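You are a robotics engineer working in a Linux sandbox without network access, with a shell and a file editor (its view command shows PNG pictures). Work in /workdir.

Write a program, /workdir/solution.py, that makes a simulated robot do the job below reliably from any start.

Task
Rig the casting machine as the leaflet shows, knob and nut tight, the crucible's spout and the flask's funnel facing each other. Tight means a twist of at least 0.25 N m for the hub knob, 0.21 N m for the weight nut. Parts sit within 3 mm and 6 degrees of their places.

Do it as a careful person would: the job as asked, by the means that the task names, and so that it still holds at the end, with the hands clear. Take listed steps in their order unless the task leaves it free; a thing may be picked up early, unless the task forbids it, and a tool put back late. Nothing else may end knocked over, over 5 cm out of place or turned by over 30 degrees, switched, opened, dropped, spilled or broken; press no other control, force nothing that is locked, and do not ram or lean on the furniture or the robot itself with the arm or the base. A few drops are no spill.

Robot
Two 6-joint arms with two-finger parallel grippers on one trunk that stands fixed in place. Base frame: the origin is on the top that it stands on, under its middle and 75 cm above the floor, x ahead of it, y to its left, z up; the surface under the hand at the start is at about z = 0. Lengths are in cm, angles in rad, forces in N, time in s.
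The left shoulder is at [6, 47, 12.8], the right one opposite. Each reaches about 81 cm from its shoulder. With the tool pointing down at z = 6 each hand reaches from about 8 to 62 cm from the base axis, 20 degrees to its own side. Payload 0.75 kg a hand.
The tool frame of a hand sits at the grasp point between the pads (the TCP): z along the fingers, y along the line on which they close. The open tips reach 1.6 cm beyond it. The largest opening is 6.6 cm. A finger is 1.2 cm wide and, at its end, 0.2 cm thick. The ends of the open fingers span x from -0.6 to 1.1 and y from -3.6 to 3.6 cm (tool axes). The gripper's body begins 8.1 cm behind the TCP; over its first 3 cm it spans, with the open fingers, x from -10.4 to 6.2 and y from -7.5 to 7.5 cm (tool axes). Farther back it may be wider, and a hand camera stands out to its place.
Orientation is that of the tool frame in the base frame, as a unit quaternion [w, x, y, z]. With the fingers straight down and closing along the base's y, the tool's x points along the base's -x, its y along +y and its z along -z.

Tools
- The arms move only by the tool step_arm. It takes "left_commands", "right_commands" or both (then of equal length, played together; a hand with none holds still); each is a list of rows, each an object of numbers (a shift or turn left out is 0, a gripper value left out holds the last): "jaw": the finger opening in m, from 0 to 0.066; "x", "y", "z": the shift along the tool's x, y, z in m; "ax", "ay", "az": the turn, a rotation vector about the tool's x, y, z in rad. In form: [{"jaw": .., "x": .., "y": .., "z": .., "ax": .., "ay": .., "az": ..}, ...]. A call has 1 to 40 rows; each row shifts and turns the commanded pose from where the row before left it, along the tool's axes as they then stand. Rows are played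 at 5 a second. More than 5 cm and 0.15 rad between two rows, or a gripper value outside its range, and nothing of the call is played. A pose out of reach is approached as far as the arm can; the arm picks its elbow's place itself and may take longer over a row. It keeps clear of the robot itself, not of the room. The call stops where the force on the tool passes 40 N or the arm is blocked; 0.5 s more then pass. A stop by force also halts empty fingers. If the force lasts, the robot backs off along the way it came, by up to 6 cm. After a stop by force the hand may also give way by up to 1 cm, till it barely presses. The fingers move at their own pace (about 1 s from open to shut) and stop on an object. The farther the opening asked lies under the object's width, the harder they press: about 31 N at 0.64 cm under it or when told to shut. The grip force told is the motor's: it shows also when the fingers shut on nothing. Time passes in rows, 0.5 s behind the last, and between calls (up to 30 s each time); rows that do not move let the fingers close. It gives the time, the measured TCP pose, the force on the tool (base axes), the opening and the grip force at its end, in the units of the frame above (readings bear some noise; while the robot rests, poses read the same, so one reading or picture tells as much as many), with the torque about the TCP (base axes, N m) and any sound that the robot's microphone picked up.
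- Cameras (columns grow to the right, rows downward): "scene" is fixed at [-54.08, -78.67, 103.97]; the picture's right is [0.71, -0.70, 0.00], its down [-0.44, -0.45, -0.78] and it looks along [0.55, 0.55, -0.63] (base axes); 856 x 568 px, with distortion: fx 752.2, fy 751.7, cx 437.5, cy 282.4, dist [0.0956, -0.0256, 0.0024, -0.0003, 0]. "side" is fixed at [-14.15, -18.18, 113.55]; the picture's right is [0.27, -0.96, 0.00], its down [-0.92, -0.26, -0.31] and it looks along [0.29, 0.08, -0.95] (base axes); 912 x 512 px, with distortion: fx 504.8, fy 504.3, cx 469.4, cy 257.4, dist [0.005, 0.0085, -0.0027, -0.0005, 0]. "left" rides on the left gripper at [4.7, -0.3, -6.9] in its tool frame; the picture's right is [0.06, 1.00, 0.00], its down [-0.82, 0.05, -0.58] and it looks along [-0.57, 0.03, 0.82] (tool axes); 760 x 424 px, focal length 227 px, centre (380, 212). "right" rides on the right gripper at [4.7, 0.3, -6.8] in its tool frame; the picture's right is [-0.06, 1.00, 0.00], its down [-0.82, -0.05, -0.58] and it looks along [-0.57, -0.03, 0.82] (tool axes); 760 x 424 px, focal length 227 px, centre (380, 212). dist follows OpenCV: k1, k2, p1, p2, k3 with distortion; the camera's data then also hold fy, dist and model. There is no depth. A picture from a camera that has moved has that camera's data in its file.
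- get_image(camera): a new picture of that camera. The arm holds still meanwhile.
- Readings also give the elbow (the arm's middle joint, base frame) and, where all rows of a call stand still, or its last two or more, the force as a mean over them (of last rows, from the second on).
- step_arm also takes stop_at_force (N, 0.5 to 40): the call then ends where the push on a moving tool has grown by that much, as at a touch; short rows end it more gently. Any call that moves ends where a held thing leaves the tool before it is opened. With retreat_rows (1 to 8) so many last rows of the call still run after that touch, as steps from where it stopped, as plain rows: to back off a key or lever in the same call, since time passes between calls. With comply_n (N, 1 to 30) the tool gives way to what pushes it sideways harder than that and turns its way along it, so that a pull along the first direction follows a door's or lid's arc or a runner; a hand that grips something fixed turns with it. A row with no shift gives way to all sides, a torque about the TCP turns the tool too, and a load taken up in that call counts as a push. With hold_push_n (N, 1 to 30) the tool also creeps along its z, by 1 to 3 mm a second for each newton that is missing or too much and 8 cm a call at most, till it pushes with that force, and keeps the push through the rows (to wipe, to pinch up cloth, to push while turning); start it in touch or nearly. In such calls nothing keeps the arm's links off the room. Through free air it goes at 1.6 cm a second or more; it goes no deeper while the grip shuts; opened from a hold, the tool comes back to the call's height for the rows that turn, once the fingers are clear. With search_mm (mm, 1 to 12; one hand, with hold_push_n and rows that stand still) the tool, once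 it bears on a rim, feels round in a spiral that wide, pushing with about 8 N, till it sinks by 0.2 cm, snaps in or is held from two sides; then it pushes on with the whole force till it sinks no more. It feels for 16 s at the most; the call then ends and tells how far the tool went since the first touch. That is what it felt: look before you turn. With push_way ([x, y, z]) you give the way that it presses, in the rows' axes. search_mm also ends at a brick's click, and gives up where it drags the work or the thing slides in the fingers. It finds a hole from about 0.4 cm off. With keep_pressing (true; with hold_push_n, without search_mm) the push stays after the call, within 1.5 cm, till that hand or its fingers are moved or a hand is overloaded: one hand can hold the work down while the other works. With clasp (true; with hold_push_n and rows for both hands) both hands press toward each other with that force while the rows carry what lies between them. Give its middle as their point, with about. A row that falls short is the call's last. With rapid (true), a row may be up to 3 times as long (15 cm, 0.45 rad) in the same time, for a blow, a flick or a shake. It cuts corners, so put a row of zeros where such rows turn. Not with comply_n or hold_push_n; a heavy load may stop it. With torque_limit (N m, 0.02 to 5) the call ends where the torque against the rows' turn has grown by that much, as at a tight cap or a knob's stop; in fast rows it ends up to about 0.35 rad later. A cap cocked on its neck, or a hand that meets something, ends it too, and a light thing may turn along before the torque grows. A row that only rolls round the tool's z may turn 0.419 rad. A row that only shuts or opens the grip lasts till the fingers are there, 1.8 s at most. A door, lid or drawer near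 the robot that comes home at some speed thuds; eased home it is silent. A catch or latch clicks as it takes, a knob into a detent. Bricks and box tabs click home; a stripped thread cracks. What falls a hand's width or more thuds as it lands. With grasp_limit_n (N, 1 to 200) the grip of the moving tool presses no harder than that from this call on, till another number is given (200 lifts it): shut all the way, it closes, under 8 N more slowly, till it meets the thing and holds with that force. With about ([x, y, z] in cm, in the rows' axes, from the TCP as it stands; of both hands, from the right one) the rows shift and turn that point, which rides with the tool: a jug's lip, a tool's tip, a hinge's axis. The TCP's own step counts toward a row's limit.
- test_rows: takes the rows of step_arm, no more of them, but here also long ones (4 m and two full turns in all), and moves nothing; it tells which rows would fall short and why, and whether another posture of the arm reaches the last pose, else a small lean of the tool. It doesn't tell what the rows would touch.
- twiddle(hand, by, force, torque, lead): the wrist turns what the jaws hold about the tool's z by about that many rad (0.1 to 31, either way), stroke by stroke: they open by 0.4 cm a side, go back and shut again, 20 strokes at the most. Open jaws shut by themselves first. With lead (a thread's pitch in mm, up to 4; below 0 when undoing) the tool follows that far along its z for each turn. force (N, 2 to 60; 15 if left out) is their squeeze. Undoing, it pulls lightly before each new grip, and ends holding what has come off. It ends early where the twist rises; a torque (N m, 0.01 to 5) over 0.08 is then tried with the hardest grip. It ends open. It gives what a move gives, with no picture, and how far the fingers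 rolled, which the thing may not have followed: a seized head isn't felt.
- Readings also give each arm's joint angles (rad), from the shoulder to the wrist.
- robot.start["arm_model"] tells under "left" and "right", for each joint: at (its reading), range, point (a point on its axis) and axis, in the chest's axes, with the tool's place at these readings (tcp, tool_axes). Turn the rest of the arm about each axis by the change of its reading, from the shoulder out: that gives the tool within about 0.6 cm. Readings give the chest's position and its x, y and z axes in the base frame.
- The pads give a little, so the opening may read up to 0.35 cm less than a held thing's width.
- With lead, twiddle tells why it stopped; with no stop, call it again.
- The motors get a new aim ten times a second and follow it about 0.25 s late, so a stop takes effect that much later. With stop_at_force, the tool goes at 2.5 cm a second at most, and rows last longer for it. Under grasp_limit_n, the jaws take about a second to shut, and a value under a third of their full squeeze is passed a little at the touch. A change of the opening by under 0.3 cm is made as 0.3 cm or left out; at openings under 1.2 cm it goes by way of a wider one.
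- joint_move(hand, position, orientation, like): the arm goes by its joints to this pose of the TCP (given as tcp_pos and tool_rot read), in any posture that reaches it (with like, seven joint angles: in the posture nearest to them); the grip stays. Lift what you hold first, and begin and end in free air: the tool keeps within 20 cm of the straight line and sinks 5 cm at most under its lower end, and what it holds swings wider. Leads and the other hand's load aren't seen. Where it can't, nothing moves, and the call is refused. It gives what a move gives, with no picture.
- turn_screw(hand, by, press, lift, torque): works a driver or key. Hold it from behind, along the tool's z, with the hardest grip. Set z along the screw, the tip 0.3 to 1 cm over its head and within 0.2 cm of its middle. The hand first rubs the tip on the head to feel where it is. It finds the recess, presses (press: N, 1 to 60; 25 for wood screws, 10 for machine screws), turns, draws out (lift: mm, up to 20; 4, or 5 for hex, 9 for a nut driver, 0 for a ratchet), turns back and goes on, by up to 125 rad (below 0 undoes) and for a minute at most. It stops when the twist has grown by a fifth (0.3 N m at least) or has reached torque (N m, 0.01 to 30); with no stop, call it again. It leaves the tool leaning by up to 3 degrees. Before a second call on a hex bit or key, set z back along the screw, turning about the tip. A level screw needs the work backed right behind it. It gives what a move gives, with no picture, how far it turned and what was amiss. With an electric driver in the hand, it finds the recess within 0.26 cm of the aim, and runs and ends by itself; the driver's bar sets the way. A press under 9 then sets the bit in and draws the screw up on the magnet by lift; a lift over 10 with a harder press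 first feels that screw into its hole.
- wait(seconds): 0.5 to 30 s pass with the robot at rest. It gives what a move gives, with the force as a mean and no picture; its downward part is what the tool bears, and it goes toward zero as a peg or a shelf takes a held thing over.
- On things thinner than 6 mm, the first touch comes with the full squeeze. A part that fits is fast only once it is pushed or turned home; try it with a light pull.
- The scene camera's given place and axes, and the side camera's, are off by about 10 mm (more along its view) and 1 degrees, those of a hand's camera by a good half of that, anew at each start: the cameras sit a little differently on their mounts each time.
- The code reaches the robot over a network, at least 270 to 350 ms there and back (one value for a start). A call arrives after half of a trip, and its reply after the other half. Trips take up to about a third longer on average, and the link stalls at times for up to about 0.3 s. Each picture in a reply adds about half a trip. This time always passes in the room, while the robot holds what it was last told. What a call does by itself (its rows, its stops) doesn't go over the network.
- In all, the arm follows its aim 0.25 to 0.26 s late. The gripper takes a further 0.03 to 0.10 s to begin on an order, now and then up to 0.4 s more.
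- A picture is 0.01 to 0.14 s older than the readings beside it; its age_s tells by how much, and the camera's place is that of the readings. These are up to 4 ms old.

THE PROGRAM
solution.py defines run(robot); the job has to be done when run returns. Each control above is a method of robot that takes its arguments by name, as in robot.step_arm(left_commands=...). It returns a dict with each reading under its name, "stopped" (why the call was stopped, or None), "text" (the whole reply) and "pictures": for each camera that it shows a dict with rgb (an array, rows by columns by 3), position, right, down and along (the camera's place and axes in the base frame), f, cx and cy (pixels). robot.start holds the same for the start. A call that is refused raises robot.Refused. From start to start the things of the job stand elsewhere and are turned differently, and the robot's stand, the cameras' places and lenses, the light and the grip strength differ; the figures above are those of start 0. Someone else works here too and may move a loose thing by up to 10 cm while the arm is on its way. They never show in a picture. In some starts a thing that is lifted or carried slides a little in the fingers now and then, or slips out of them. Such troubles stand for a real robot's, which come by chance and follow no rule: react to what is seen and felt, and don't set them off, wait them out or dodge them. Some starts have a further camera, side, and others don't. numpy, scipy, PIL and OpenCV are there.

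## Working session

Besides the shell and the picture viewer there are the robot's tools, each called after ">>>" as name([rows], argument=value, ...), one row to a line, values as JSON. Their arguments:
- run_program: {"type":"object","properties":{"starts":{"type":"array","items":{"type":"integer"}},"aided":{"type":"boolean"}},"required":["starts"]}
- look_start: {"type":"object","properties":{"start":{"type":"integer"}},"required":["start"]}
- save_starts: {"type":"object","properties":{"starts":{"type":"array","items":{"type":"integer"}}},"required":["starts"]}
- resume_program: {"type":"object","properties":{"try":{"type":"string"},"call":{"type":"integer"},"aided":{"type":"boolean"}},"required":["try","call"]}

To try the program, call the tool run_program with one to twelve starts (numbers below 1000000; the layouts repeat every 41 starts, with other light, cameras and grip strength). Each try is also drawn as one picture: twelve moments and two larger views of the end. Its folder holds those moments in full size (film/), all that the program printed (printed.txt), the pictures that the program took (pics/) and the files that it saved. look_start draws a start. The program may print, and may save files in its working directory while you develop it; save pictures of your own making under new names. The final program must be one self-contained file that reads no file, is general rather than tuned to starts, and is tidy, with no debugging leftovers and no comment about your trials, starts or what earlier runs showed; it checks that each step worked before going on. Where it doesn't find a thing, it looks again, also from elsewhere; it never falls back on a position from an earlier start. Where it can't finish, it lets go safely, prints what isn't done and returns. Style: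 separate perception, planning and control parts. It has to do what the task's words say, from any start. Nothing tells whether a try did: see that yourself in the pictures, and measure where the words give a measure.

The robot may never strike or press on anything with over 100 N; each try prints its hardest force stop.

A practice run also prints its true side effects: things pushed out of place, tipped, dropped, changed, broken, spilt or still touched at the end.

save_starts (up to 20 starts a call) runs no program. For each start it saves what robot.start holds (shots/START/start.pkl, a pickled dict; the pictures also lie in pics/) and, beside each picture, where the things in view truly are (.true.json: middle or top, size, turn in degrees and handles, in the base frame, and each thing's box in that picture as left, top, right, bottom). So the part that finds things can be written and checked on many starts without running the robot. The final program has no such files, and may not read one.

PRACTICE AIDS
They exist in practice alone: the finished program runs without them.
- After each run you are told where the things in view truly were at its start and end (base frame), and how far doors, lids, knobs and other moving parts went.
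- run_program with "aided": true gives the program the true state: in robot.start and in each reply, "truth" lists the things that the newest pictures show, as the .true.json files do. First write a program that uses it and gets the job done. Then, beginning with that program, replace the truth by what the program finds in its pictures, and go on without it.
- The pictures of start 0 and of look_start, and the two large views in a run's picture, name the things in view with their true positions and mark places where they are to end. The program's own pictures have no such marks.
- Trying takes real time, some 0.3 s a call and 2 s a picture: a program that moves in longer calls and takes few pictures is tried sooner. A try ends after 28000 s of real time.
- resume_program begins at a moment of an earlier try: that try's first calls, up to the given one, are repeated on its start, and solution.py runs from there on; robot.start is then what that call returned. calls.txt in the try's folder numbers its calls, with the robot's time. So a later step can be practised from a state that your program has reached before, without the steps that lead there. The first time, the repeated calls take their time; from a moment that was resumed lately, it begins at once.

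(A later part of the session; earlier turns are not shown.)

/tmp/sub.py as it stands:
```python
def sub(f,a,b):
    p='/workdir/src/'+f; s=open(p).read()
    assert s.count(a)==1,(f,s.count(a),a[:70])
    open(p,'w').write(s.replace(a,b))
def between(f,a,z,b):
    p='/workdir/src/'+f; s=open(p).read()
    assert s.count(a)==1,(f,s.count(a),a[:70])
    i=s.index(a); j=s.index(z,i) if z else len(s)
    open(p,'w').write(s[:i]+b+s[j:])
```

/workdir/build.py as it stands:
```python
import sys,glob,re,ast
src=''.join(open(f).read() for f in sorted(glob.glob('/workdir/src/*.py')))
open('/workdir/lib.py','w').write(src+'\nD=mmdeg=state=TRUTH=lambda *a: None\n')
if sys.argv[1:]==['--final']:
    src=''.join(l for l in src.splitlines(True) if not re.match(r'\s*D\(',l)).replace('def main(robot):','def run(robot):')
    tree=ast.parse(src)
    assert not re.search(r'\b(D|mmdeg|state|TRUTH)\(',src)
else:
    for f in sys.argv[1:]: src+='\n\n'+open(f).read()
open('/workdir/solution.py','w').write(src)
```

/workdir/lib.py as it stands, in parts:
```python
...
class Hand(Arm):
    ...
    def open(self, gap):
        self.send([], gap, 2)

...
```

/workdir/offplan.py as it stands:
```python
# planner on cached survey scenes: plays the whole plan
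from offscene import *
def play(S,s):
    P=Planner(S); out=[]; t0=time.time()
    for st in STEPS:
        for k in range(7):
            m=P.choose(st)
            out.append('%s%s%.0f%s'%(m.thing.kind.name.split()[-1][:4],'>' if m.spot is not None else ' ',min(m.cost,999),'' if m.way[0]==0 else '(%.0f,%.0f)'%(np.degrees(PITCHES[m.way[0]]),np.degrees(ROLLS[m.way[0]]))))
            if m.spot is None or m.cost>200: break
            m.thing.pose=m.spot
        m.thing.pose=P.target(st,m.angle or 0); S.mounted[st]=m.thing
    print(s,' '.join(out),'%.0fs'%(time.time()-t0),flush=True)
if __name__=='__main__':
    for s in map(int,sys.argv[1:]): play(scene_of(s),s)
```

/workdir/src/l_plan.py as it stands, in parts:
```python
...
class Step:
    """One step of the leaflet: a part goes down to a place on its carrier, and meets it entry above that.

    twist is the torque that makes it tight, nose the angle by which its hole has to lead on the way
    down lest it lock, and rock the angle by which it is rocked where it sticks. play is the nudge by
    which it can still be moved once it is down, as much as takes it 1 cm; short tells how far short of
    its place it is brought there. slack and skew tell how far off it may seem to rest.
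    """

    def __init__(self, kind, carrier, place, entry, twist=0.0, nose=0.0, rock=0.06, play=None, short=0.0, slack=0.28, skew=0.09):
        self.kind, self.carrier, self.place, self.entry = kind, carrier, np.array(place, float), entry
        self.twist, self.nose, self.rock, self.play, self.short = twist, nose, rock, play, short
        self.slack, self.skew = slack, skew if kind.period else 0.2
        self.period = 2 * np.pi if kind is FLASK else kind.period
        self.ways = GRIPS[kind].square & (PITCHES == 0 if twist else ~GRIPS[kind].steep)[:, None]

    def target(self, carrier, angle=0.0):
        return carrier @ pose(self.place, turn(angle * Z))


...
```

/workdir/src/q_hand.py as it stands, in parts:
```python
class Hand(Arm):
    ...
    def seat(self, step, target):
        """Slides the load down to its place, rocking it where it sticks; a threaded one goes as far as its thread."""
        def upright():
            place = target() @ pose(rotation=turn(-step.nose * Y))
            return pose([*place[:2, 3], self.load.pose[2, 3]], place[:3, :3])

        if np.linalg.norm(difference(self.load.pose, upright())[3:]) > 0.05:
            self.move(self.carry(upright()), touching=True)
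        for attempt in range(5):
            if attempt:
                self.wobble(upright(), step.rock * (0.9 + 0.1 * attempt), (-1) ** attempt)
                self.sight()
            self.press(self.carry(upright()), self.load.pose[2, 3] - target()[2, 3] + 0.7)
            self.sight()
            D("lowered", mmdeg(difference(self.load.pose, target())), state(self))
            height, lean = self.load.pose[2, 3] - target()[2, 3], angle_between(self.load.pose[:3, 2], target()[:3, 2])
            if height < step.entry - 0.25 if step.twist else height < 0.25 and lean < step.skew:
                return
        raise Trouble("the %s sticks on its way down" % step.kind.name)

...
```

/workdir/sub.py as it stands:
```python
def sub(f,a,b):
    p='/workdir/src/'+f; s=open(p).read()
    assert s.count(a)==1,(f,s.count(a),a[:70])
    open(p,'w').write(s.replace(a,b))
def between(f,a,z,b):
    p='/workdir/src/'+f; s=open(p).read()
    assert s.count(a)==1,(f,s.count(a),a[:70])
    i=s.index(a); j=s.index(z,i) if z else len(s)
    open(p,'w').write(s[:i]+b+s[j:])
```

```bash
cd /workdir; awk '/===== crucible/{p=1} p' runs/041_start118/log.txt | grep -vE "route|steer|turn \[|machine" | cut -c1-170 | head -64
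```

```text
[759] ===== crucible : crucible cost 1.5 (1, 1, 10) 0.0 None [ 37.49 -29.15  -0.03] tilt 0.00
[761]   loose crucible sup 0.84 cov 1.00 n 310 [ 0.5 -1.   0.1  0.1  0.   0. ]
[763]   loose crucible sup 0.81 cov 0.99 n 383 [-0.2  0.2 -0.1  0.2  0.1 -0.1]
[764] at grasp [-0.7  0.3 -1.4 -0.   0.2  0.3] gap 6.09/0 F [0.1 0.1 0.8] Tz -0.02 j5 -1.77
[765] closed gap 4.71/13 F [ 0.4 -0.3  2.7] Tz 0.06 j5 -1.77
[767]   held sup 0.68 n 406 [ 0.7 -0.2  0.4 -0.2 -0.  -0.1] moved 0.68 n 406 [ 0.7 -0.2  0.4 -0.2 -0.  -0.1]
[769]   held sup 0.66 n 404 [ 0.  -0.   0.   0.  -0.1 -0. ] moved 0.66 n 404 [ 0.  -0.   0.   0.  -0.1 -0. ]
[771]   held sup 0.68 n 406 [ 0.  0. -0. -0.  0. -0.] moved 0.68 n 406 [ 0.   0.  -0.1 -0.1  0.  -0. ]
[771] hover [ 1.8  1.3 -5.3  0.  -0.5  0.6] gap 4.71/13 F [-0.6 -0.8 -0.2] Tz -0.01 j5 -0.03
[773]   held sup 0.68 n 406 [ 0.  -0.  -0.1  0.   0.   0. ] moved 0.68 n 406 [ 0.  -0.  -0.1  0.   0.  -0. ]
[773] hover [ 0.8 -1.1 -1.4 -0.   0.3  0. ] gap 4.71/13 F [-0.5 -0.9 -0.3] Tz 0.04 j5 -0.04
[791]   held sup 0.70 n 363 [-0.1 -0.1  0.1  0.3  0.   0.2] moved 0.70 n 362 [-0.1 -0.1  0.1  0.3 -0.   0.2]
[791] entered [-1.4  0.2 -4.4 -0.9  0.2 -0.3] gap 4.71/14 F [-0.9 -1.4 -0.4] Tz 0.00 j5 -0.03
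[792]   press 0.40 behind 0.13 [ 0.9 -0.1 -2.7  0.2 -0.1  0.7] gap 4.71/13 F [-0.6  0.9  5.1] Tz -0.01 j5 -0.07
[793]   press 0.80 behind 0.42 [ 1.1  1.1 -3.8  0.5 -0.3  0.8] gap 4.62/14 F [-0.7  0.1  4.1] Tz 0.01 j5 -0.07
[794]   held sup 0.47 n 349 [ 0.5 -0.2 -1.1  0.2  1.  -0.2] moved 0.64 n 347 [ 1.7 -0.6 -2.3  1.1  2.9  0.2]
[794] lowered [ 1.1 -0.7  2.7 -2.5  0.3  0.3] gap 4.62/14 F [-0.7  0.1  4.1] Tz 0.01 j5 -0.07
[795]   wobble 0.08 [ 2.1 -0.2  0.6 -1.6 -3.4  0.2] gap 4.59/14 F [-1.4 -3.  -0.6] Tz 0.04 j5 -0.04
[796]   wobble 0.16 [ 0.9  0.5 -0.2 -1.5  2.8  0.4] gap 4.59/13 F [ 0.1  1.  -1.4] Tz -0.03 j5 -0.09
[797]   wobble 0.24 [ 1.1  1.1 -1.5  3.7  0.   0.2] gap 4.59/13 F [ 3.1  3.6 -0.6] Tz 0.03 j5 -0.12
[798]   wobble 0.32 [ 1.6 -0.4 -1.1 -1.6 -3.   0.3] gap 4.59/13 F [-1.9 -3.5 -1.1] Tz 0.02 j5 -0.05
[799]   wobble 0.40 [ 0.8  0.5 -1.9 -1.7  2.6  0.4] gap 4.59/13 F [1.7 2.1 0.2] Tz 0.00 j5 -0.09
[800]   wobble 0.48 [ 0.5  0.8 -3.7  3.8  0.   0.3] gap 4.59/13 F [1.2 3.5 0.3] Tz 0.04 j5 -0.12
[801]   held sup 0.44 n 303 [ 0.5 -0.4 -0.5  0.3  1.2 -0.7] moved 0.62 n 290 [ 2.2 -0.8 -2.   1.2  3.9 -0.1]
[802]   press 0.40 behind 0.32 [ 1.2  1.1 -0.8  0.2 -0.7  0.8] gap 4.53/15 F [-0.4 -0.7  4.9] Tz 0.01 j5 -0.12
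[803]   held sup 0.36 n 293 [ 0.2  0.4 -0.4 -0.4  0.5  0.3] moved 0.63 n 281 [ 2.6  0.3 -2.4 -0.4  4.7 -0.1]
[803] lowered [-0.1 -1.3  1.  -3.9  1.9  1.3] gap 4.53/15 F [-0.4 -0.7  4.9] Tz 0.01 j5 -0.12
[804]   wobble 0.08 [-0.1 -0.3  1.1 -1.6  3.4  0.5] gap 4.53/16 F [-3.6 -4.5  0.6] Tz -0.01 j5 -0.14
[805]   wobble 0.16 [ 1.1 -0.4 -0.3 -2.  -3.3  0.3] gap 4.53/15 F [ 1.2  1.8 -0.1] Tz -0.02 j5 -0.07
[806]   wobble 0.24 [ 0.8  0.7 -0.6  3.7 -0.2  0.7] gap 4.53/15 F [-2.9 -2.1 -0.5] Tz -0.01 j5 -0.19
[807]   wobble 0.32 [ 0.4  0.1  0.1 -1.6  3.2  0.5] gap 4.53/15 F [-3.6 -4.   0.6] Tz 0.01 j5 -0.14
[808]   wobble 0.40 [ 1.9  0.6 -0.5 -1.9 -3.7  0.6] gap 4.53/15 F [0.8 2.2 1.3] Tz -0.03 j5 -0.08
[809]   wobble 0.48 [ 1.2  1.2 -1.2  4.2 -0.5  0.7] gap 4.53/15 F [-2.2 -1.2 -0.2] Tz 0.06 j5 -0.20
[810]   wobble 0.56 [ 0.6  1.  -0.2 -1.5  3.   0.6] gap 4.53/14 F [-4.3 -3.   1.3] Tz 0.02 j5 -0.14
[811]   wobble 0.64 [ 2.4  1.7 -0.8 -1.4 -3.9  0.8] gap 4.50/15 F [1.3 1.2 2.4] Tz -0.04 j5 -0.08
[812]   wobble 0.72 [ 1.8  2.2 -1.3  4.3 -0.4  0.5] gap 4.50/15 F [-3.8 -3.2  1.6] Tz -0.02 j5 -0.19
[813]   wobble 0.80 [ 1.8  2.5 -0.3 -1.2  2.8  0.5] gap 4.50/14 F [-3.4 -4.1  3.9] Tz -0.01 j5 -0.14
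[814]   wobble 0.88 [ 3.   2.5 -1.1 -1.2 -3.9  0.5] gap 4.50/14 F [0.9 3.5 2.9] Tz -0.04 j5 -0.08
[815]   wobble 0.96 [ 2.7  3.2 -1.7  4.5 -0.7  0.8] gap 4.50/14 F [-3.5 -3.1  4.1] Tz -0.04 j5 -0.20
[816]   held sup 0.21 n 262 [ 0.3  0.2 -0.2 -0.1  0.6  0.1] moved 0.48 n 242 [ 3.5  0.8 -4.5 -0.5  7.5  1.1]
[817]   press 0.40 behind 0.30 [ 1.2  2.3 -1.   0.3 -0.1  0.4] gap 4.47/13 F [-2.  -2.   6.7] Tz -0.06 j5 -0.19
[818]   press 0.80 behind 0.68 [ 1.5  2.8 -1.2  0.6 -0.4  0.3] gap 4.47/12 F [-1.6 -2.2  7.8] Tz -0.02 j5 -0.20
[819]   held sup 0.31 n 232 [-0.1  0.1 -0.4  0.   0.4  0. ] moved 0.55 n 204 [ 6.2 -0.4 -9.5  0.2  5.6  0.4]
[819] lowered [-2.7 -5.6  3.3 -4.4  2.5 -0. ] gap 4.47/12 F [-1.6 -2.2  7.8] Tz -0.02 j5 -0.20
[820]   wobble 0.08 [ 1.4 -0.9  1.1 -1.8 -3.7  0.1] gap 4.44/13 F [-2.1 -4.6  0.3] Tz -0.01 j5 -0.16
[821]   wobble 0.16 [ 1.1 -0.1  1.9 -2.1  3.2  0.4] gap 4.44/17 F [-0.4  0.7  0.4] Tz 0.02 j5 -0.26
[822]   wobble 0.24 [ 1.3  0.9 -0.5  4.4  0.4  0.4] gap 4.44/16 F [ 1.   0.6 -0.3] Tz 0.00 j5 -0.43
[823]   wobble 0.32 [ 2.2 -0.3 -0.  -2.  -3.9  0.3] gap 4.44/15 F [-1.7 -1.8  0. ] Tz -0.01 j5 -0.16
[824]   wobble 0.40 [ 1.3  0.3  0.8 -1.8  3.1  0.5] gap 4.44/16 F [0.6 0.  1.9] Tz 0.01 j5 -0.27
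[825]   wobble 0.48 [ 1.3  1.  -1.1  4.1 -0.2  0.4] gap 4.44/16 F [0.8 0.4 1. ] Tz 0.01 j5 -0.42
[826]   wobble 0.56 [ 2.1  0.5  0.  -1.6 -4.1  0.5] gap 4.44/17 F [-2.3 -3.6  1.3] Tz -0.01 j5 -0.18
[827]   wobble 0.64 [ 1.7  0.9  0.8 -1.8  3.2  0.4] gap 4.44/16 F [0.4 0.3 0.7] Tz -0.03 j5 -0.27
[828]   wobble 0.72 [ 2.1  1.7 -1.2  4.7 -0.7  0.4] gap 4.44/16 F [1.3 1.7 1.1] Tz -0.02 j5 -0.44
[829]   wobble 0.80 [ 2.6  1.9 -0.2 -1.7 -4.2  0.1] gap 4.44/16 F [-1.3 -2.   2. ] Tz 0.00 j5 -0.15
[830]   wobble 0.88 [ 2.2  1.6  0.  -1.2  2.7  0.5] gap 4.44/16 F [2.5 3.5 2.5] Tz -0.03 j5 -0.28
[831]   wobble 0.96 [ 2.8  2.  -1.1  4.7 -0.7  0.6] gap 4.44/16 F [1.2 2.  1.5] Tz 0.03 j5 -0.45
[832]   held sup 0.14 n 118 [ 0.3  0.4 -0.1  0.   0.3  0.3] moved 0.47 n 53 [ 6.3  0.8 -7.5  0.  17.4 -0. ]
[832] TROUBLE the right arm does not reach that far ['gap 6.57/0 F [ 0.2  0.1 -0.9] Tz -0.04 j5 0.11', 'gap 4.44/16 F [1.2 2.  1.5] Tz 0.03 j5 -0.45']
[836] ===== crucible : crucible cost 1.7 (0, 1, 2) 0.0 None [37.67 -1.81  8.67] tilt 0.23
[839]   loose crucible sup 0.50 cov 1.00 n 287 [ 2.3  7.5 -2.7  3.5 -6.7 -0. ]
[841]   loose crucible sup 0.46 cov 1.00 n 338 [-0.5  1.4 -0.2  2.5 -0.2 -0.6]
[842] at grasp [ 1.2  1.1 -1.7  0.  -0.2  0.1] gap 6.09/0 F [-0.1  0.2  0.6] Tz -0.02 j5 -0.09
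[843] closed gap 4.68/13 F [-0.6  0.6  2.1] Tz 0.01 j5 -0.09
[845]   held sup 0.35 n 384 [-0.3  1.3  0.9 -0.4 -0.1  0.9] moved 0.51 n 367 [-0.7  1.9  1.6 -3.5  3.6 -1.4]
```

```bash
cd /workdir; ./py - <<'E'
import glob,re,collections
st=collections.defaultdict(list)
for f in sorted(glob.glob('/workdir/runs/03[6-9]_*/log.txt')+glob.glob('/workdir/runs/04*_*/log.txt')):
    cur=None
    for l in open(f):
        m=re.match(r'\[\d+\] ===== (.*) : (.*) cost \S+ \(.*?\) (\S+) (None|\[)',l)
        if m:
            cur=None
            if m.group(4)=='None': cur=[]; st[m.group(1)].append((f.split('/')[3],cur))
        elif cur is not None and ' lowered ' in l: cur.append(l.split('lowered ')[1].split(' gap')[0])
for k,v in st.items(): print(k,len(v),sorted(collections.Counter(len(c) for _,c in v).items()))
for r,c in st['crucible']:
    if len(c)>1: print(r,c)
E
```

```text
casting arm 64 [(0, 13), (1, 18), (2, 30), (4, 3)]
washer 54 [(0, 6), (1, 22), (2, 24), (3, 2)]
hub knob 50 [(0, 3), (1, 47)]
weight 152 [(0, 11), (1, 76), (2, 64), (3, 1)]
weight nut 52 [(0, 5), (1, 47)]
carriage 49 [(0, 2), (1, 47)]
cradle 52 [(0, 5), (1, 47)]
flask 52 [(0, 4), (1, 48)]
crucible 50 [(0, 1), (1, 46), (2, 2), (3, 1)]
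stop rod 49 [(0, 2), (1, 47)]
038_start97 ['[ 1.5  1.5  2.8 -1.5 -0.6 -0.2]', '[ 0.7  1.5 -0.1 -0.2 -0.2 -0.1]']
040_start109 ['[ 2.  -0.9  1.2 -4.6 -2.6  0.5]', '[ 0.8  0.8 -1.4  0.7 -0.2  0.2]']
041_start118 ['[ 1.1 -0.7  2.7 -2.5  0.3  0.3]', '[-0.1 -1.3  1.  -3.9  1.9  1.3]', '[-2.7 -5.6  3.3 -4.4  2.5 -0. ]']
```

```bash
cd /workdir; cat > /tmp/e.py <<'E'
from sub import *
sub('l_plan.py','''its place it is brought there. slack and skew tell how far off it may seem to rest.
''','''its place it is brought there. It is let go of while it leans by less than lean; slack and skew tell
    how far off it may then seem to rest.
''')
sub('l_plan.py','slack=0.28, skew=0.09):','slack=0.28, skew=None):')
sub('l_plan.py','''        self.slack, self.skew = slack, skew if kind.period else 0.2
''','''        self.lean = 0.09 if kind.period else 0.2
        self.slack, self.skew = slack, skew or self.lean
''')
sub('q_hand.py','lean < step.skew:','lean < step.lean:')
E
./py /tmp/e.py; python3 build.py x_dev.py; ./py offplan.py 0 2>&1 | tail -3
```

```text
0 arm 1 wash 2 knob 4 weig 0 weig 1 weig 3(28,0) nut 3 carr 4 crad>16(44,0) crad 0 flas 1 cruc 2(-15,0) rod 1 4s
```

>>> run_program(starts=[121,123,124,125,126,127,128,129], aided=true)

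```text
start 121: the program ran to its end; ended at 2178 s after 931 calls; force stops 0; side effects: none; picture: runs/042_start121/film.png
truly, at the start (base frame, cm): casting arm middle [23.0, 16.5, 4.9], turned -90.0 degrees; thick washer middle [29.4, 24.6, 0.4], turned 90.0 degrees; counterweight middle [44.2, 29.2, 0.7], turned 37.0 degrees; counterweight middle [6.4, 20.7, 0.7], turned -56.0 degrees; counterweight middle [50.1, 54.9, 0.7], turned 129.0 degrees; stop rod middle [45.5, 47.0, 6.0], turned -90.0 degrees; flask cradle middle [31.0, -23.4, 1.4], turned -17.0 degrees; plaster flask middle [35.9, 2.9, 2.5], turned 172.0 degrees; crucible carriage middle [46.0, 0.8, 0.9], turned -146.0 degrees; crucible middle [8.0, -15.9, 1.9], turned 121.0 degrees; hub knob middle [15.1, 26.4, 1.1], turned -175.0 degrees; weight nut middle [31.6, 31.9, 0.8], turned 66.0 degrees; flask chock middle [34.5, -8.0, 1.2], turned -90.0 degrees; arm rest middle [23.0, 16.5, 0.6], turned -90.0 degrees; stepped stick middle [37.0, -36.5, 8.0], turned -90.0 degrees; casting machine leaflet middle [61.9, 16.5, 13.3], turned -90.0 degrees
truly, at the end (base frame, cm): casting arm middle [37.5, 14.7, 9.9], turned -90.0 degrees; thick washer middle [37.5, 16.5, 7.8], turned -157.0 degrees; counterweight middle [37.6, 27.9, 10.9], turned 83.0 degrees; counterweight middle [37.6, 28.0, 9.5], turned 47.0 degrees; counterweight middle [37.5, 28.0, 8.1], turned -159.0 degrees; stop rod middle [33.9, 11.3, 5.8], turned -117.0 degrees; flask cradle middle [37.5, 2.3, 8.7], turned 90.0 degrees; plaster flask middle [37.5, 2.5, 11.0], turned -90.0 degrees; crucible carriage middle [37.5, 9.2, 8.3], turned 89.0 degrees; crucible middle [37.5, 8.6, 10.1], turned -90.0 degrees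; hub knob middle [37.5, 16.5, 9.3], turned 173.0 degrees; weight nut middle [37.6, 28.0, 12.4], turned -72.0 degrees; stepped stick middle [37.0, -36.5, 8.0], turned -90.0 degrees; end knob middle [29.5, -36.5, 2.0], turned -90.0 degrees; weight board middle [35.5, 43.5, 1.5], turned -90.0 degrees; stick board middle [33.5, -36.5, 1.0], turned -90.0 degrees
The machine is rigged.
calls 931 cpu 61 MB 280

start 123: the program ran to its end; ended at 2099 s after 886 calls; force stops 0; side effects: none; picture: runs/042_start123/film.png
truly, at the start (base frame, cm): casting arm middle [30.5, -2.2, 4.9], turned -170.0 degrees; thick washer middle [45.6, 34.0, 1.4], turned 72.0 degrees; counterweight middle [30.8, 18.3, 0.7], turned -105.0 degrees; counterweight middle [13.7, 21.7, 0.7], turned -9.0 degrees; counterweight middle [38.4, 37.1, 1.7], turned 7.0 degrees; stop rod middle [44.2, 39.7, 6.0], turned -97.0 degrees; flask cradle middle [2.3, -12.3, 1.4], turned -60.0 degrees; plaster flask middle [27.4, -14.1, 2.5], turned -104.0 degrees; crucible carriage middle [46.3, -34.6, 0.9], turned 40.0 degrees; crucible middle [43.9, -16.0, 1.9], turned 21.0 degrees; hub knob middle [28.8, 30.5, 1.5], turned 110.0 degrees; weight nut middle [30.4, 10.9, 1.2], turned 88.0 degrees; flask chock middle [34.5, -18.0, 1.2], turned -90.0 degrees; arm rest middle [21.9, 5.7, 0.6], turned -82.0 degrees; casting machine leaflet middle [61.4, -1.6, 13.3], turned -90.0 degrees; weight board middle [33.8, 37.5, 1.5], turned -97.0 degrees
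truly, at the end (base frame, cm): casting arm middle [37.5, 4.7, 9.9], turned -90.0 degrees; thick washer middle [37.5, 6.6, 7.8], turned -67.0 degrees; counterweight middle [37.6, 18.0, 10.9], turned 83.0 degrees; counterweight middle [37.6, 18.0, 9.5], turned -127.0 degrees; counterweight middle [37.6, 18.0, 8.1], turned 25.0 degrees; stop rod middle [44.2, 39.7, 6.0], turned -97.0 degrees; flask cradle middle [-1.1, -9.3, 1.4], turned -81.0 degrees; plaster flask middle [27.4, -14.1, 2.5], turned -104.0 degrees; crucible carriage middle [37.6, -0.6, 8.3], turned -90.0 degrees; crucible middle [43.9, -16.0, 1.9], turned 21.0 degrees; hub knob middle [37.5, 6.5, 9.3], turned -102.0 degrees; weight nut middle [37.5, 18.0, 12.4], turned -33.0 degrees; stepped stick middle [37.0, -46.5, 8.0], turned -90.0 degrees; end knob middle [29.5, -46.5, 2.0], turned -90.0 degrees; stick board middle [33.5, -46.5, 1.0], turned -90.0 degrees; weight board middle [33.8, 37.5, 1.5], turned -97.0 degrees
Trouble: the casting arm does not go onto its place
Trouble: the left arm was held up (stopped in row 19 (left hand): the held thing left the tool; the commanded pose is now the measured one)
Trouble: the washer does not show in the fingers
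Trouble: the fingers do not hold the cradle squarely
Trouble: the cradle cannot be reached
Trouble: the cradle cannot be reached
Trouble: the cradle cannot be reached
Trouble: the cradle cannot be reached
Trouble: the cradle cannot be reached
Trouble: the cradle cannot be reached
Trouble: the cradle cannot be reached
Trouble: the cradle cannot be reached
Trouble: the cradle cannot be reached
Trouble: the cradle cannot be reached
Not mounted: cradle, flask, crucible, stop rod
calls 886 cpu 65 MB 280

start 124: the program ran to its end; ended at 2658 s after 1068 calls; force stops 0; side effects: none; picture: runs/042_start124/film.png
truly, at the start (base frame, cm): casting arm middle [19.5, -11.1, 4.4], turned 63.0 degrees; thick washer middle [26.0, 35.2, 0.4], turned -73.0 degrees; counterweight middle [14.5, 22.8, 0.7], turned 4.0 degrees; counterweight middle [45.9, 21.1, 1.7], turned -7.0 degrees; counterweight middle [24.9, 18.1, 1.7], turned 104.0 degrees; stop rod middle [45.5, 27.0, 6.0], turned -90.0 degrees; flask cradle middle [23.0, -34.8, 1.4], turned -120.0 degrees; plaster flask middle [43.6, -23.1, 2.5], turned -138.0 degrees; crucible carriage middle [46.6, -32.4, 0.9], turned -70.0 degrees; crucible middle [45.6, -12.6, 1.9], turned -52.0 degrees; hub knob middle [32.4, 34.8, 1.1], turned -3.0 degrees; weight nut middle [41.4, 41.0, 0.8], turned -110.0 degrees; arm rest middle [23.1, -11.1, 0.6], turned -102.0 degrees; weight board middle [35.5, 23.5, 1.5], turned -90.0 degrees; flask chock middle [34.5, -28.0, 1.2], turned -90.0 degrees; casting machine leaflet middle [61.9, -3.5, 13.3], turned -90.0 degrees
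truly, at the end (base frame, cm): casting arm middle [37.5, -5.3, 9.9], turned -90.0 degrees; thick washer middle [37.5, -3.5, 7.8], turned -7.0 degrees; counterweight middle [37.6, 8.1, 9.5], turned -24.0 degrees; counterweight middle [37.6, 8.1, 10.9], turned 129.0 degrees; counterweight middle [37.6, 8.1, 8.1], turned -21.0 degrees; stop rod middle [33.9, -8.7, 5.8], turned 18.0 degrees; flask cradle middle [37.5, -17.6, 8.8], turned -90.0 degrees; plaster flask middle [37.5, -17.7, 11.0], turned -90.0 degrees; crucible carriage middle [37.5, -10.6, 8.3], turned 90.0 degrees; crucible middle [37.5, -11.3, 10.1], turned -89.0 degrees; hub knob middle [37.5, -3.5, 9.3], turned -23.0 degrees; weight nut middle [37.6, 8.0, 12.4], turned 18.0 degrees; stepped stick middle [37.0, -56.5, 8.0], turned -90.0 degrees; end knob middle [29.5, -56.5, 2.0], turned -90.0 degrees; stick board middle [33.5, -56.5, 1.0], turned -90.0 degrees; flask chock middle [34.5, -28.0, 1.2], turned -90.0 degrees
Trouble: the left arm was held up (stopped in row 4 (left hand): the held thing left the tool; the commanded pose is now the measured one)
Trouble: the fingers do not get down to the weight nut
Trouble: the fingers do not get down to the weight nut
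Trouble: the fingers do not get down to the weight nut
Trouble: the left arm was held up (stopped in row 22 (left hand): the held thing left the tool; the commanded pose is now the measured one)
The machine is rigged.
calls 1068 cpu 98 MB 301

start 125: the program ran to its end; ended at 2615 s after 1076 calls; force stops 0; side effects: none; picture: runs/042_start125/film.png
truly, at the start (base frame, cm): casting arm middle [11.4, 16.0, 3.7], turned 94.0 degrees; thick washer middle [49.0, 46.4, 0.4], turned 100.0 degrees; counterweight middle [27.7, 28.2, 0.7], turned 51.0 degrees; counterweight middle [23.9, 20.6, 0.7], turned 171.0 degrees; counterweight middle [19.8, 39.2, 1.7], turned -164.0 degrees; stop rod middle [40.5, 42.0, 6.0], turned -90.0 degrees; flask cradle middle [31.8, -3.4, 1.4], turned -123.0 degrees; plaster flask middle [26.8, -29.7, 2.5], turned -139.0 degrees; crucible carriage middle [9.2, -18.9, 0.9], turned 34.0 degrees; crucible middle [42.0, -21.8, 1.9], turned -82.0 degrees; hub knob middle [41.9, 21.1, 1.1], turned -110.0 degrees; weight nut middle [39.5, 27.7, 0.8], turned 51.0 degrees; flask chock middle [29.5, -13.0, 1.2], turned -90.0 degrees; weight board middle [30.5, 38.5, 1.5], turned -90.0 degrees; casting machine leaflet middle [56.9, 11.5, 13.3], turned -90.0 degrees; arm rest middle [15.8, 16.1, 0.6], turned -86.0 degrees
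truly, at the end (base frame, cm): casting arm middle [32.5, 9.7, 9.9], turned -90.0 degrees; thick washer middle [32.5, 11.5, 7.8], turned -100.0 degrees; counterweight middle [32.5, 23.0, 8.1], turned -128.0 degrees; counterweight middle [32.4, 23.0, 10.9], turned -8.0 degrees; counterweight middle [32.4, 23.0, 9.5], turned -169.0 degrees; stop rod middle [28.9, 6.3, 5.8], turned -108.0 degrees; flask cradle middle [32.5, -2.6, 8.8], turned -90.0 degrees; plaster flask middle [32.5, -2.7, 11.0], turned -90.0 degrees; crucible carriage middle [32.4, 4.3, 8.3], turned -90.0 degrees; crucible middle [32.4, 3.6, 10.2], turned -90.0 degrees; hub knob middle [32.5, 11.5, 9.3], turned -21.0 degrees; weight nut middle [32.5, 23.0, 12.4], turned -58.0 degrees; stepped stick middle [32.0, -41.5, 8.0], turned -90.0 degrees; end knob middle [24.5, -41.5, 2.0], turned -90.0 degrees; stick board middle [28.5, -41.5, 1.0], turned -90.0 degrees; weight board middle [30.4, 38.5, 1.5], turned -90.0 degrees
Trouble: the left arm was held up (stopped in row 9 (left hand): the held thing left the tool; the commanded pose is now the measured one)
Trouble: the left arm was held up (stopped in row 9 (left hand): the held thing left the tool; the commanded pose is now the measured one)
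Trouble: the fingers do not get down to the weight
Trouble: the fingers do not get down to the weight
Trouble: the fingers do not get down to the weight
Trouble: the right arm was held up (stopped in row 10 (right hand): the held thing left the tool; the commanded pose is now the measured one)
Trouble: the right arm was held up (stopped in row 24 (right hand): the held thing left the tool; the commanded pose is now the measured one)
Trouble: the left arm was held up (stopped in row 8 (left hand): the held thing left the tool; the commanded pose is now the measured one)
Trouble: the right arm was held up (stopped in row 4 (right hand): the held thing left the tool; the commanded pose is now the measured one)
The machine is rigged.
calls 1076 cpu 84 MB 278

start 126: the program ran to its end; ended at 2081 s after 910 calls; force stops 0; side effects: none; picture: runs/042_start126/film.png
truly, at the start (base frame, cm): casting arm middle [23.5, -11.2, 4.3], turned 96.0 degrees; thick washer middle [45.4, 8.2, 0.4], turned 155.0 degrees; counterweight middle [15.9, 29.1, 0.7], turned 102.0 degrees; counterweight middle [53.7, 21.5, 0.7], turned 81.0 degrees; counterweight middle [33.2, 11.0, 0.7], turned -56.0 degrees; stop rod middle [46.5, 26.7, 6.0], turned -93.0 degrees; flask cradle middle [35.2, -40.4, 1.4], turned -20.0 degrees; plaster flask middle [44.1, -23.3, 2.5], turned -73.0 degrees; crucible carriage middle [13.0, -31.6, 0.9], turned -89.0 degrees; crucible middle [43.4, -10.5, 1.9], turned -180.0 degrees; hub knob middle [44.6, 36.7, 1.1], turned 81.0 degrees; weight nut middle [23.6, 12.3, 0.8], turned 36.0 degrees; flask chock middle [34.5, -28.0, 1.2], turned -90.0 degrees; arm rest middle [26.8, -5.6, 0.6], turned -69.0 degrees; weight board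 middle [36.3, 23.7, 1.5], turned -93.0 degrees; casting machine leaflet middle [61.9, -5.0, 13.3], turned -91.0 degrees
truly, at the end (base frame, cm): casting arm middle [37.5, -5.3, 9.9], turned -90.0 degrees; thick washer middle [37.5, -3.4, 7.8], turned 172.0 degrees; counterweight middle [37.5, 8.0, 9.5], turned -20.0 degrees; counterweight middle [37.5, 8.0, 10.9], turned -63.0 degrees; counterweight middle [37.5, 8.0, 8.1], turned -158.0 degrees; stop rod middle [33.9, -8.7, 5.8], turned -27.0 degrees; flask cradle middle [37.5, -17.6, 8.8], turned -90.0 degrees; plaster flask middle [37.5, -17.7, 11.0], turned -90.0 degrees; crucible carriage middle [37.5, -10.7, 8.3], turned -90.0 degrees; crucible middle [37.5, -11.4, 10.1], turned -87.0 degrees; hub knob middle [37.5, -3.5, 9.3], turned -141.0 degrees; weight nut middle [37.5, 8.0, 12.4], turned -163.0 degrees; stepped stick middle [37.0, -56.5, 8.0], turned -90.0 degrees; end knob middle [29.5, -56.5, 2.0], turned -90.0 degrees; stick board middle [33.5, -56.5, 1.0], turned -90.0 degrees; flask chock middle [34.5, -28.0, 1.2], turned -90.0 degrees
Trouble: the right arm has no free way
The machine is rigged.
calls 910 cpu 60 MB 284

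start 127: the program ran to its end; ended at 2029 s after 864 calls; force stops 0; side effects: none; picture: runs/042_start127/film.png
truly, at the start (base frame, cm): casting arm middle [17.6, -4.1, 4.9], turned -73.0 degrees; thick washer middle [41.4, 5.0, 0.4], turned -89.0 degrees; counterweight middle [40.1, 12.7, 0.7], turned 25.0 degrees; counterweight middle [8.7, 31.9, 0.7], turned -91.0 degrees; counterweight middle [36.4, 44.6, 0.7], turned -136.0 degrees; stop rod middle [40.5, 32.0, 6.0], turned -90.0 degrees; flask cradle middle [30.8, -41.9, 1.4], turned 81.0 degrees; plaster flask middle [40.1, -11.2, 2.5], turned 0.0 degrees; crucible carriage middle [19.4, -28.3, 0.9], turned 94.0 degrees; crucible middle [38.0, -21.6, 1.9], turned 32.0 degrees; hub knob middle [36.3, 26.4, 2.1], turned -171.0 degrees; weight nut middle [19.6, 29.9, 1.8], turned 177.0 degrees; arm rest middle [16.6, 4.4, 0.6], turned -77.0 degrees; flask chock middle [29.5, -23.0, 1.2], turned -90.0 degrees; casting machine leaflet middle [56.1, -4.0, 13.3], turned -91.0 degrees; stepped stick middle [32.0, -51.5, 8.0], turned -90.0 degrees
truly, at the end (base frame, cm): casting arm middle [32.5, -0.3, 9.9], turned -90.0 degrees; thick washer middle [32.5, 1.6, 7.8], turned 12.0 degrees; counterweight middle [32.7, 13.0, 9.5], turned -98.0 degrees; counterweight middle [32.7, 13.0, 10.9], turned -161.0 degrees; counterweight middle [32.6, 13.0, 8.1], turned -85.0 degrees; stop rod middle [28.9, -3.7, 5.8], turned -176.0 degrees; flask cradle middle [32.4, -12.6, 8.7], turned 89.0 degrees; plaster flask middle [32.4, -12.6, 11.0], turned -91.0 degrees; crucible carriage middle [32.4, -5.7, 8.3], turned -90.0 degrees; crucible middle [32.4, -6.4, 10.1], turned -89.0 degrees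; hub knob middle [32.5, 1.5, 9.3], turned 79.0 degrees; weight nut middle [32.6, 13.0, 12.4], turned -133.0 degrees; stepped stick middle [32.0, -51.5, 8.0], turned -90.0 degrees; end knob middle [24.5, -51.5, 2.0], turned -90.0 degrees; stick board middle [28.5, -51.5, 1.0], turned -90.0 degrees; weight board middle [30.5, 28.5, 1.5], turned -90.0 degrees
The machine is rigged.
calls 864 cpu 51 MB 268

start 128: the program ran to its end; ended at 1855 s after 817 calls; force stops 0; side effects: none; picture: runs/042_start128/film.png
truly, at the start (base frame, cm): casting arm middle [20.7, 21.6, 3.7], turned 177.0 degrees; thick washer middle [36.8, -2.7, 0.4], turned -5.0 degrees; counterweight middle [33.5, 47.6, 0.7], turned 151.0 degrees; counterweight middle [24.6, 43.0, 0.7], turned -13.0 degrees; counterweight middle [22.1, -2.3, 1.7], turned 149.0 degrees; stop rod middle [45.5, 37.0, 6.0], turned -90.0 degrees; flask cradle middle [32.0, -10.2, 1.4], turned -136.0 degrees; plaster flask middle [46.5, -19.5, 2.5], turned -2.0 degrees; crucible carriage middle [10.1, -17.6, 0.9], turned -155.0 degrees; crucible middle [26.7, -32.1, 1.9], turned 128.0 degrees; hub knob middle [46.7, 20.2, 1.1], turned -76.0 degrees; weight nut middle [56.7, 35.3, 0.8], turned -17.0 degrees; weight board middle [35.5, 33.5, 1.5], turned -90.0 degrees; arm rest middle [23.0, 6.5, 0.6], turned -90.0 degrees; flask chock middle [34.5, -18.0, 1.2], turned -90.0 degrees; casting machine leaflet middle [61.9, 6.5, 13.3], turned -90.0 degrees
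truly, at the end (base frame, cm): casting arm middle [37.5, 4.7, 9.9], turned -90.0 degrees; thick washer middle [37.6, 6.5, 7.8], turned -8.0 degrees; counterweight middle [37.6, 18.0, 9.5], turned -157.0 degrees; counterweight middle [37.6, 18.0, 10.9], turned -87.0 degrees; counterweight middle [37.7, 18.0, 8.1], turned 20.0 degrees; stop rod middle [33.9, 1.3, 5.8], turned -2.0 degrees; flask cradle middle [37.4, -7.7, 8.7], turned 90.0 degrees; plaster flask middle [37.4, -7.8, 11.0], turned -90.0 degrees; crucible carriage middle [37.5, -0.7, 8.3], turned 90.0 degrees; crucible middle [37.5, -1.4, 10.1], turned -91.0 degrees; hub knob middle [37.5, 6.5, 9.3], turned 143.0 degrees; weight nut middle [37.6, 18.0, 12.4], turned -116.0 degrees; stepped stick middle [37.0, -46.5, 8.0], turned -90.0 degrees; end knob middle [29.5, -46.5, 2.0], turned -90.0 degrees; stick board middle [33.5, -46.5, 1.0], turned -90.0 degrees; weight board middle [35.5, 33.5, 1.5], turned -90.0 degrees
The machine is rigged.
calls 817 cpu 49 MB 267

start 129: the program ran to its end; ended at 2428 s after 1054 calls; force stops 0; side effects: none; picture: runs/042_start129/film.png
truly, at the start (base frame, cm): casting arm middle [21.3, 1.3, 4.5], turned 54.0 degrees; thick washer middle [37.2, 14.9, 0.9], turned 18.0 degrees; counterweight middle [47.4, 13.4, 0.7], turned 24.0 degrees; counterweight middle [33.7, 21.8, 0.7], turned 169.0 degrees; counterweight middle [45.1, 22.6, 0.7], turned -80.0 degrees; stop rod middle [42.9, 41.8, 6.0], turned -81.0 degrees; flask cradle middle [11.8, -24.4, 1.4], turned -107.0 degrees; plaster flask middle [40.2, -30.2, 2.5], turned 47.0 degrees; crucible carriage middle [45.2, -13.5, 0.9], turned 15.0 degrees; crucible middle [25.6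, -33.7, 1.9], turned 163.0 degrees; hub knob middle [10.0, 34.2, 1.1], turned -150.0 degrees; weight nut middle [19.7, 41.2, 1.3], turned -94.0 degrees; arm rest middle [22.4, 5.0, 0.6], turned -95.0 degrees; flask chock middle [34.5, -18.0, 1.2], turned -90.0 degrees; stepped stick middle [37.0, -46.5, 8.0], turned -90.0 degrees; end knob middle [29.5, -46.5, 2.0], turned -90.0 degrees
truly, at the end (base frame, cm): casting arm middle [37.5, 4.7, 9.9], turned -91.0 degrees; thick washer middle [37.5, 6.5, 7.8], turned -83.0 degrees; counterweight middle [37.6, 18.0, 9.5], turned 52.0 degrees; counterweight middle [37.6, 17.9, 10.9], turned 128.0 degrees; counterweight middle [37.7, 17.9, 8.1], turned 127.0 degrees; stop rod middle [33.9, 1.3, 5.8], turned -21.0 degrees; flask cradle middle [37.4, -7.7, 8.7], turned -90.0 degrees; plaster flask middle [37.4, -7.8, 11.0], turned -90.0 degrees; crucible carriage middle [37.5, -0.7, 8.3], turned -90.0 degrees; crucible middle [37.5, -1.4, 10.1], turned -91.0 degrees; hub knob middle [37.5, 6.5, 9.3], turned -55.0 degrees; weight nut middle [37.6, 18.0, 12.4], turned -44.0 degrees; stepped stick middle [37.0, -46.5, 8.0], turned -90.0 degrees; end knob middle [29.5, -46.5, 2.0], turned -90.0 degrees; stick board middle [33.5, -46.5, 1.0], turned -90.0 degrees; weight board middle [33.5, 36.8, 1.5], turned -81.0 degrees
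Trouble: the left arm was held up (stopped in row 6 (left hand): the held thing left the tool; the commanded pose is now the measured one)
The machine is rigged.
calls 1054 cpu 80 MB 312
```

```bash
cd /workdir; awk '/===== cradle|: cradle/{p=1} p' runs/042_start123/log.txt | grep -vE "steer|turn \[|machine" | cut -c1-200 | head -30; grep -n "rescue\|missing" runs/042_start123/log.txt | head; grep "===== cradle\|: cradle" runs/03[0-9]_start0/log.txt runs/037_start82/log.txt runs/026_start0/log.txt 2>/dev/null | cut -c1-200
```

```text
[791] ===== cradle : cradle cost 15.5 (1, 8, 13) None [ 20. -26.   0.] [  1.78 -12.19  -0.04] tilt 0.00
[791] route 0.00 21 [  6.33 -16.77   7.72]
[793]   loose cradle sup 0.92 cov 0.99 n 296 [ 0.4  1.4  0.3  0.   0.1 -0. ]
[795]   loose cradle sup 0.90 cov 0.99 n 394 [ 0.2 -0.1 -0.1 -0.2 -0.  -0. ]
[796] at grasp [ 2.   2.7  1.8  0.8 -0.5  0.3] gap 6.43/0 F [ 1.1 -3.7  9.2] Tz 0.02 j5 0.91
[797] closed gap 0.00/24 F [ 0.5 -0.   0.9] Tz -0.01 j5 0.90
[797] TROUBLE the fingers do not hold the cradle squarely ['gap 6.58/0 F [-0.2 -0.3 -1. ] Tz 0.03 j5 0.05', 'gap 0.00/24 F [ 0.5 -0.   0.9] Tz -0.01 j5 0.90']
[801] ===== cradle : cradle cost 20.7 (1, 24, 13) None [ 20. -26.   0.] [  2.06 -11.84  -0.07] tilt 0.01
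[801] route 0.00 2 [  6.94 -15.45   8.76]
[803]   loose cradle sup 0.13 cov 0.02 n 327 [-3.  -8.5  0.3  0.   0.1  4.9]
[803] lost cradle
[803] route 0.00 12 [  6.29 -11.83  11.66]
[805] route 0.00 4 [  6.29 -19.83  11.66]
[807] route 0.00 8 [ 11.39 -15.69  15.17]
[809] route 0.00 22 [  5.   -15.63   6.65]
[811]   loose cradle sup 0.88 cov 0.99 n 334 [-0.9  1.1 -1.3  0.   0.5  0.2]
[811] route 0.00 29 [ 10.47 -11.41   6.65]
[813]   loose cradle sup 0.78 cov 0.99 n 354 [-0.4 -0.5 -1.   0.2 -0.1 -0.3]
[813] route 0.00 18 [  5.87 -13.37  14.15]
[815]   loose cradle sup 0.83 cov 0.99 n 270 [ 0.3 -0.4  0.4 -0.3  0.1  0.2]
[815] search cradle [  2.06 -11.83   6.  ] [(array([-1.63, -9.08, -0.04]), '0.01', ('truth', [-1.1, -9.3, 1.4], -81.0, 0))]
[815] ===== cradle : cradle cost 1000.0 (1, 0, 0) 3.141592653589793 None [-1.63 -9.08 -0.04] tilt 0.01
[815] route 0.00 4 [  6.38 -13.7    6.46]
[817]   loose cradle sup 0.87 cov 1.00 n 335 [ 0.2  1.  -0.   0.1  0.1 -0. ]
[817] route 0.00 4 [  2.38 -20.62   6.46]
[819]   loose cradle sup 0.81 cov 0.99 n 362 [ 0.1  0.2  0.8 -0.1 -0.3  0.1]
[819] route 0.00 7 [ 8.38 -7.77  9.58]
[821]   loose cradle sup 0.88 cov 0.99 n 298 [-0.8 -1.2 -1.  -0.1  0.5 -0.3]
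[821] TROUBLE the cradle cannot be reached ['gap 6.58/0 F [-0.2 -0.3 -1. ] Tz 0.03 j5 0.05', 'gap 6.45/0 F [-0.4 -1.9 -0.1] Tz 0.02 j5 1.79']
[822] ===== cradle : cradle cost 1000.0 (1, 0, 0) 3.141592653589793 None [-1.67 -9.08 -0.06] tilt 0.01
25:[36] missing []
runs/037_start82/log.txt:[592] ===== cradle : cradle cost 17.3 (1, 26, 13) None [ 20. -26.   0.] [  1.66 -12.29  -0.02] tilt 0.00
runs/037_start82/log.txt:[610] ===== cradle : cradle cost 0.0 (1, 0, 0) 3.141592653589793 None [ 19.94 -25.74   0.01] tilt 0.01
runs/026_start0/log.txt:[645] ===== cradle : cradle cost 14.0 (1, 44, 12) None [ 20. -26.   0.] [  1.66 -12.28  -0.07] tilt 0.00
runs/026_start0/log.txt:[662] ===== cradle : cradle cost 0.0 (1, 0, 0) 3.141592653589793 None [ 19.79 -25.86   0.  ] tilt 0.01
```

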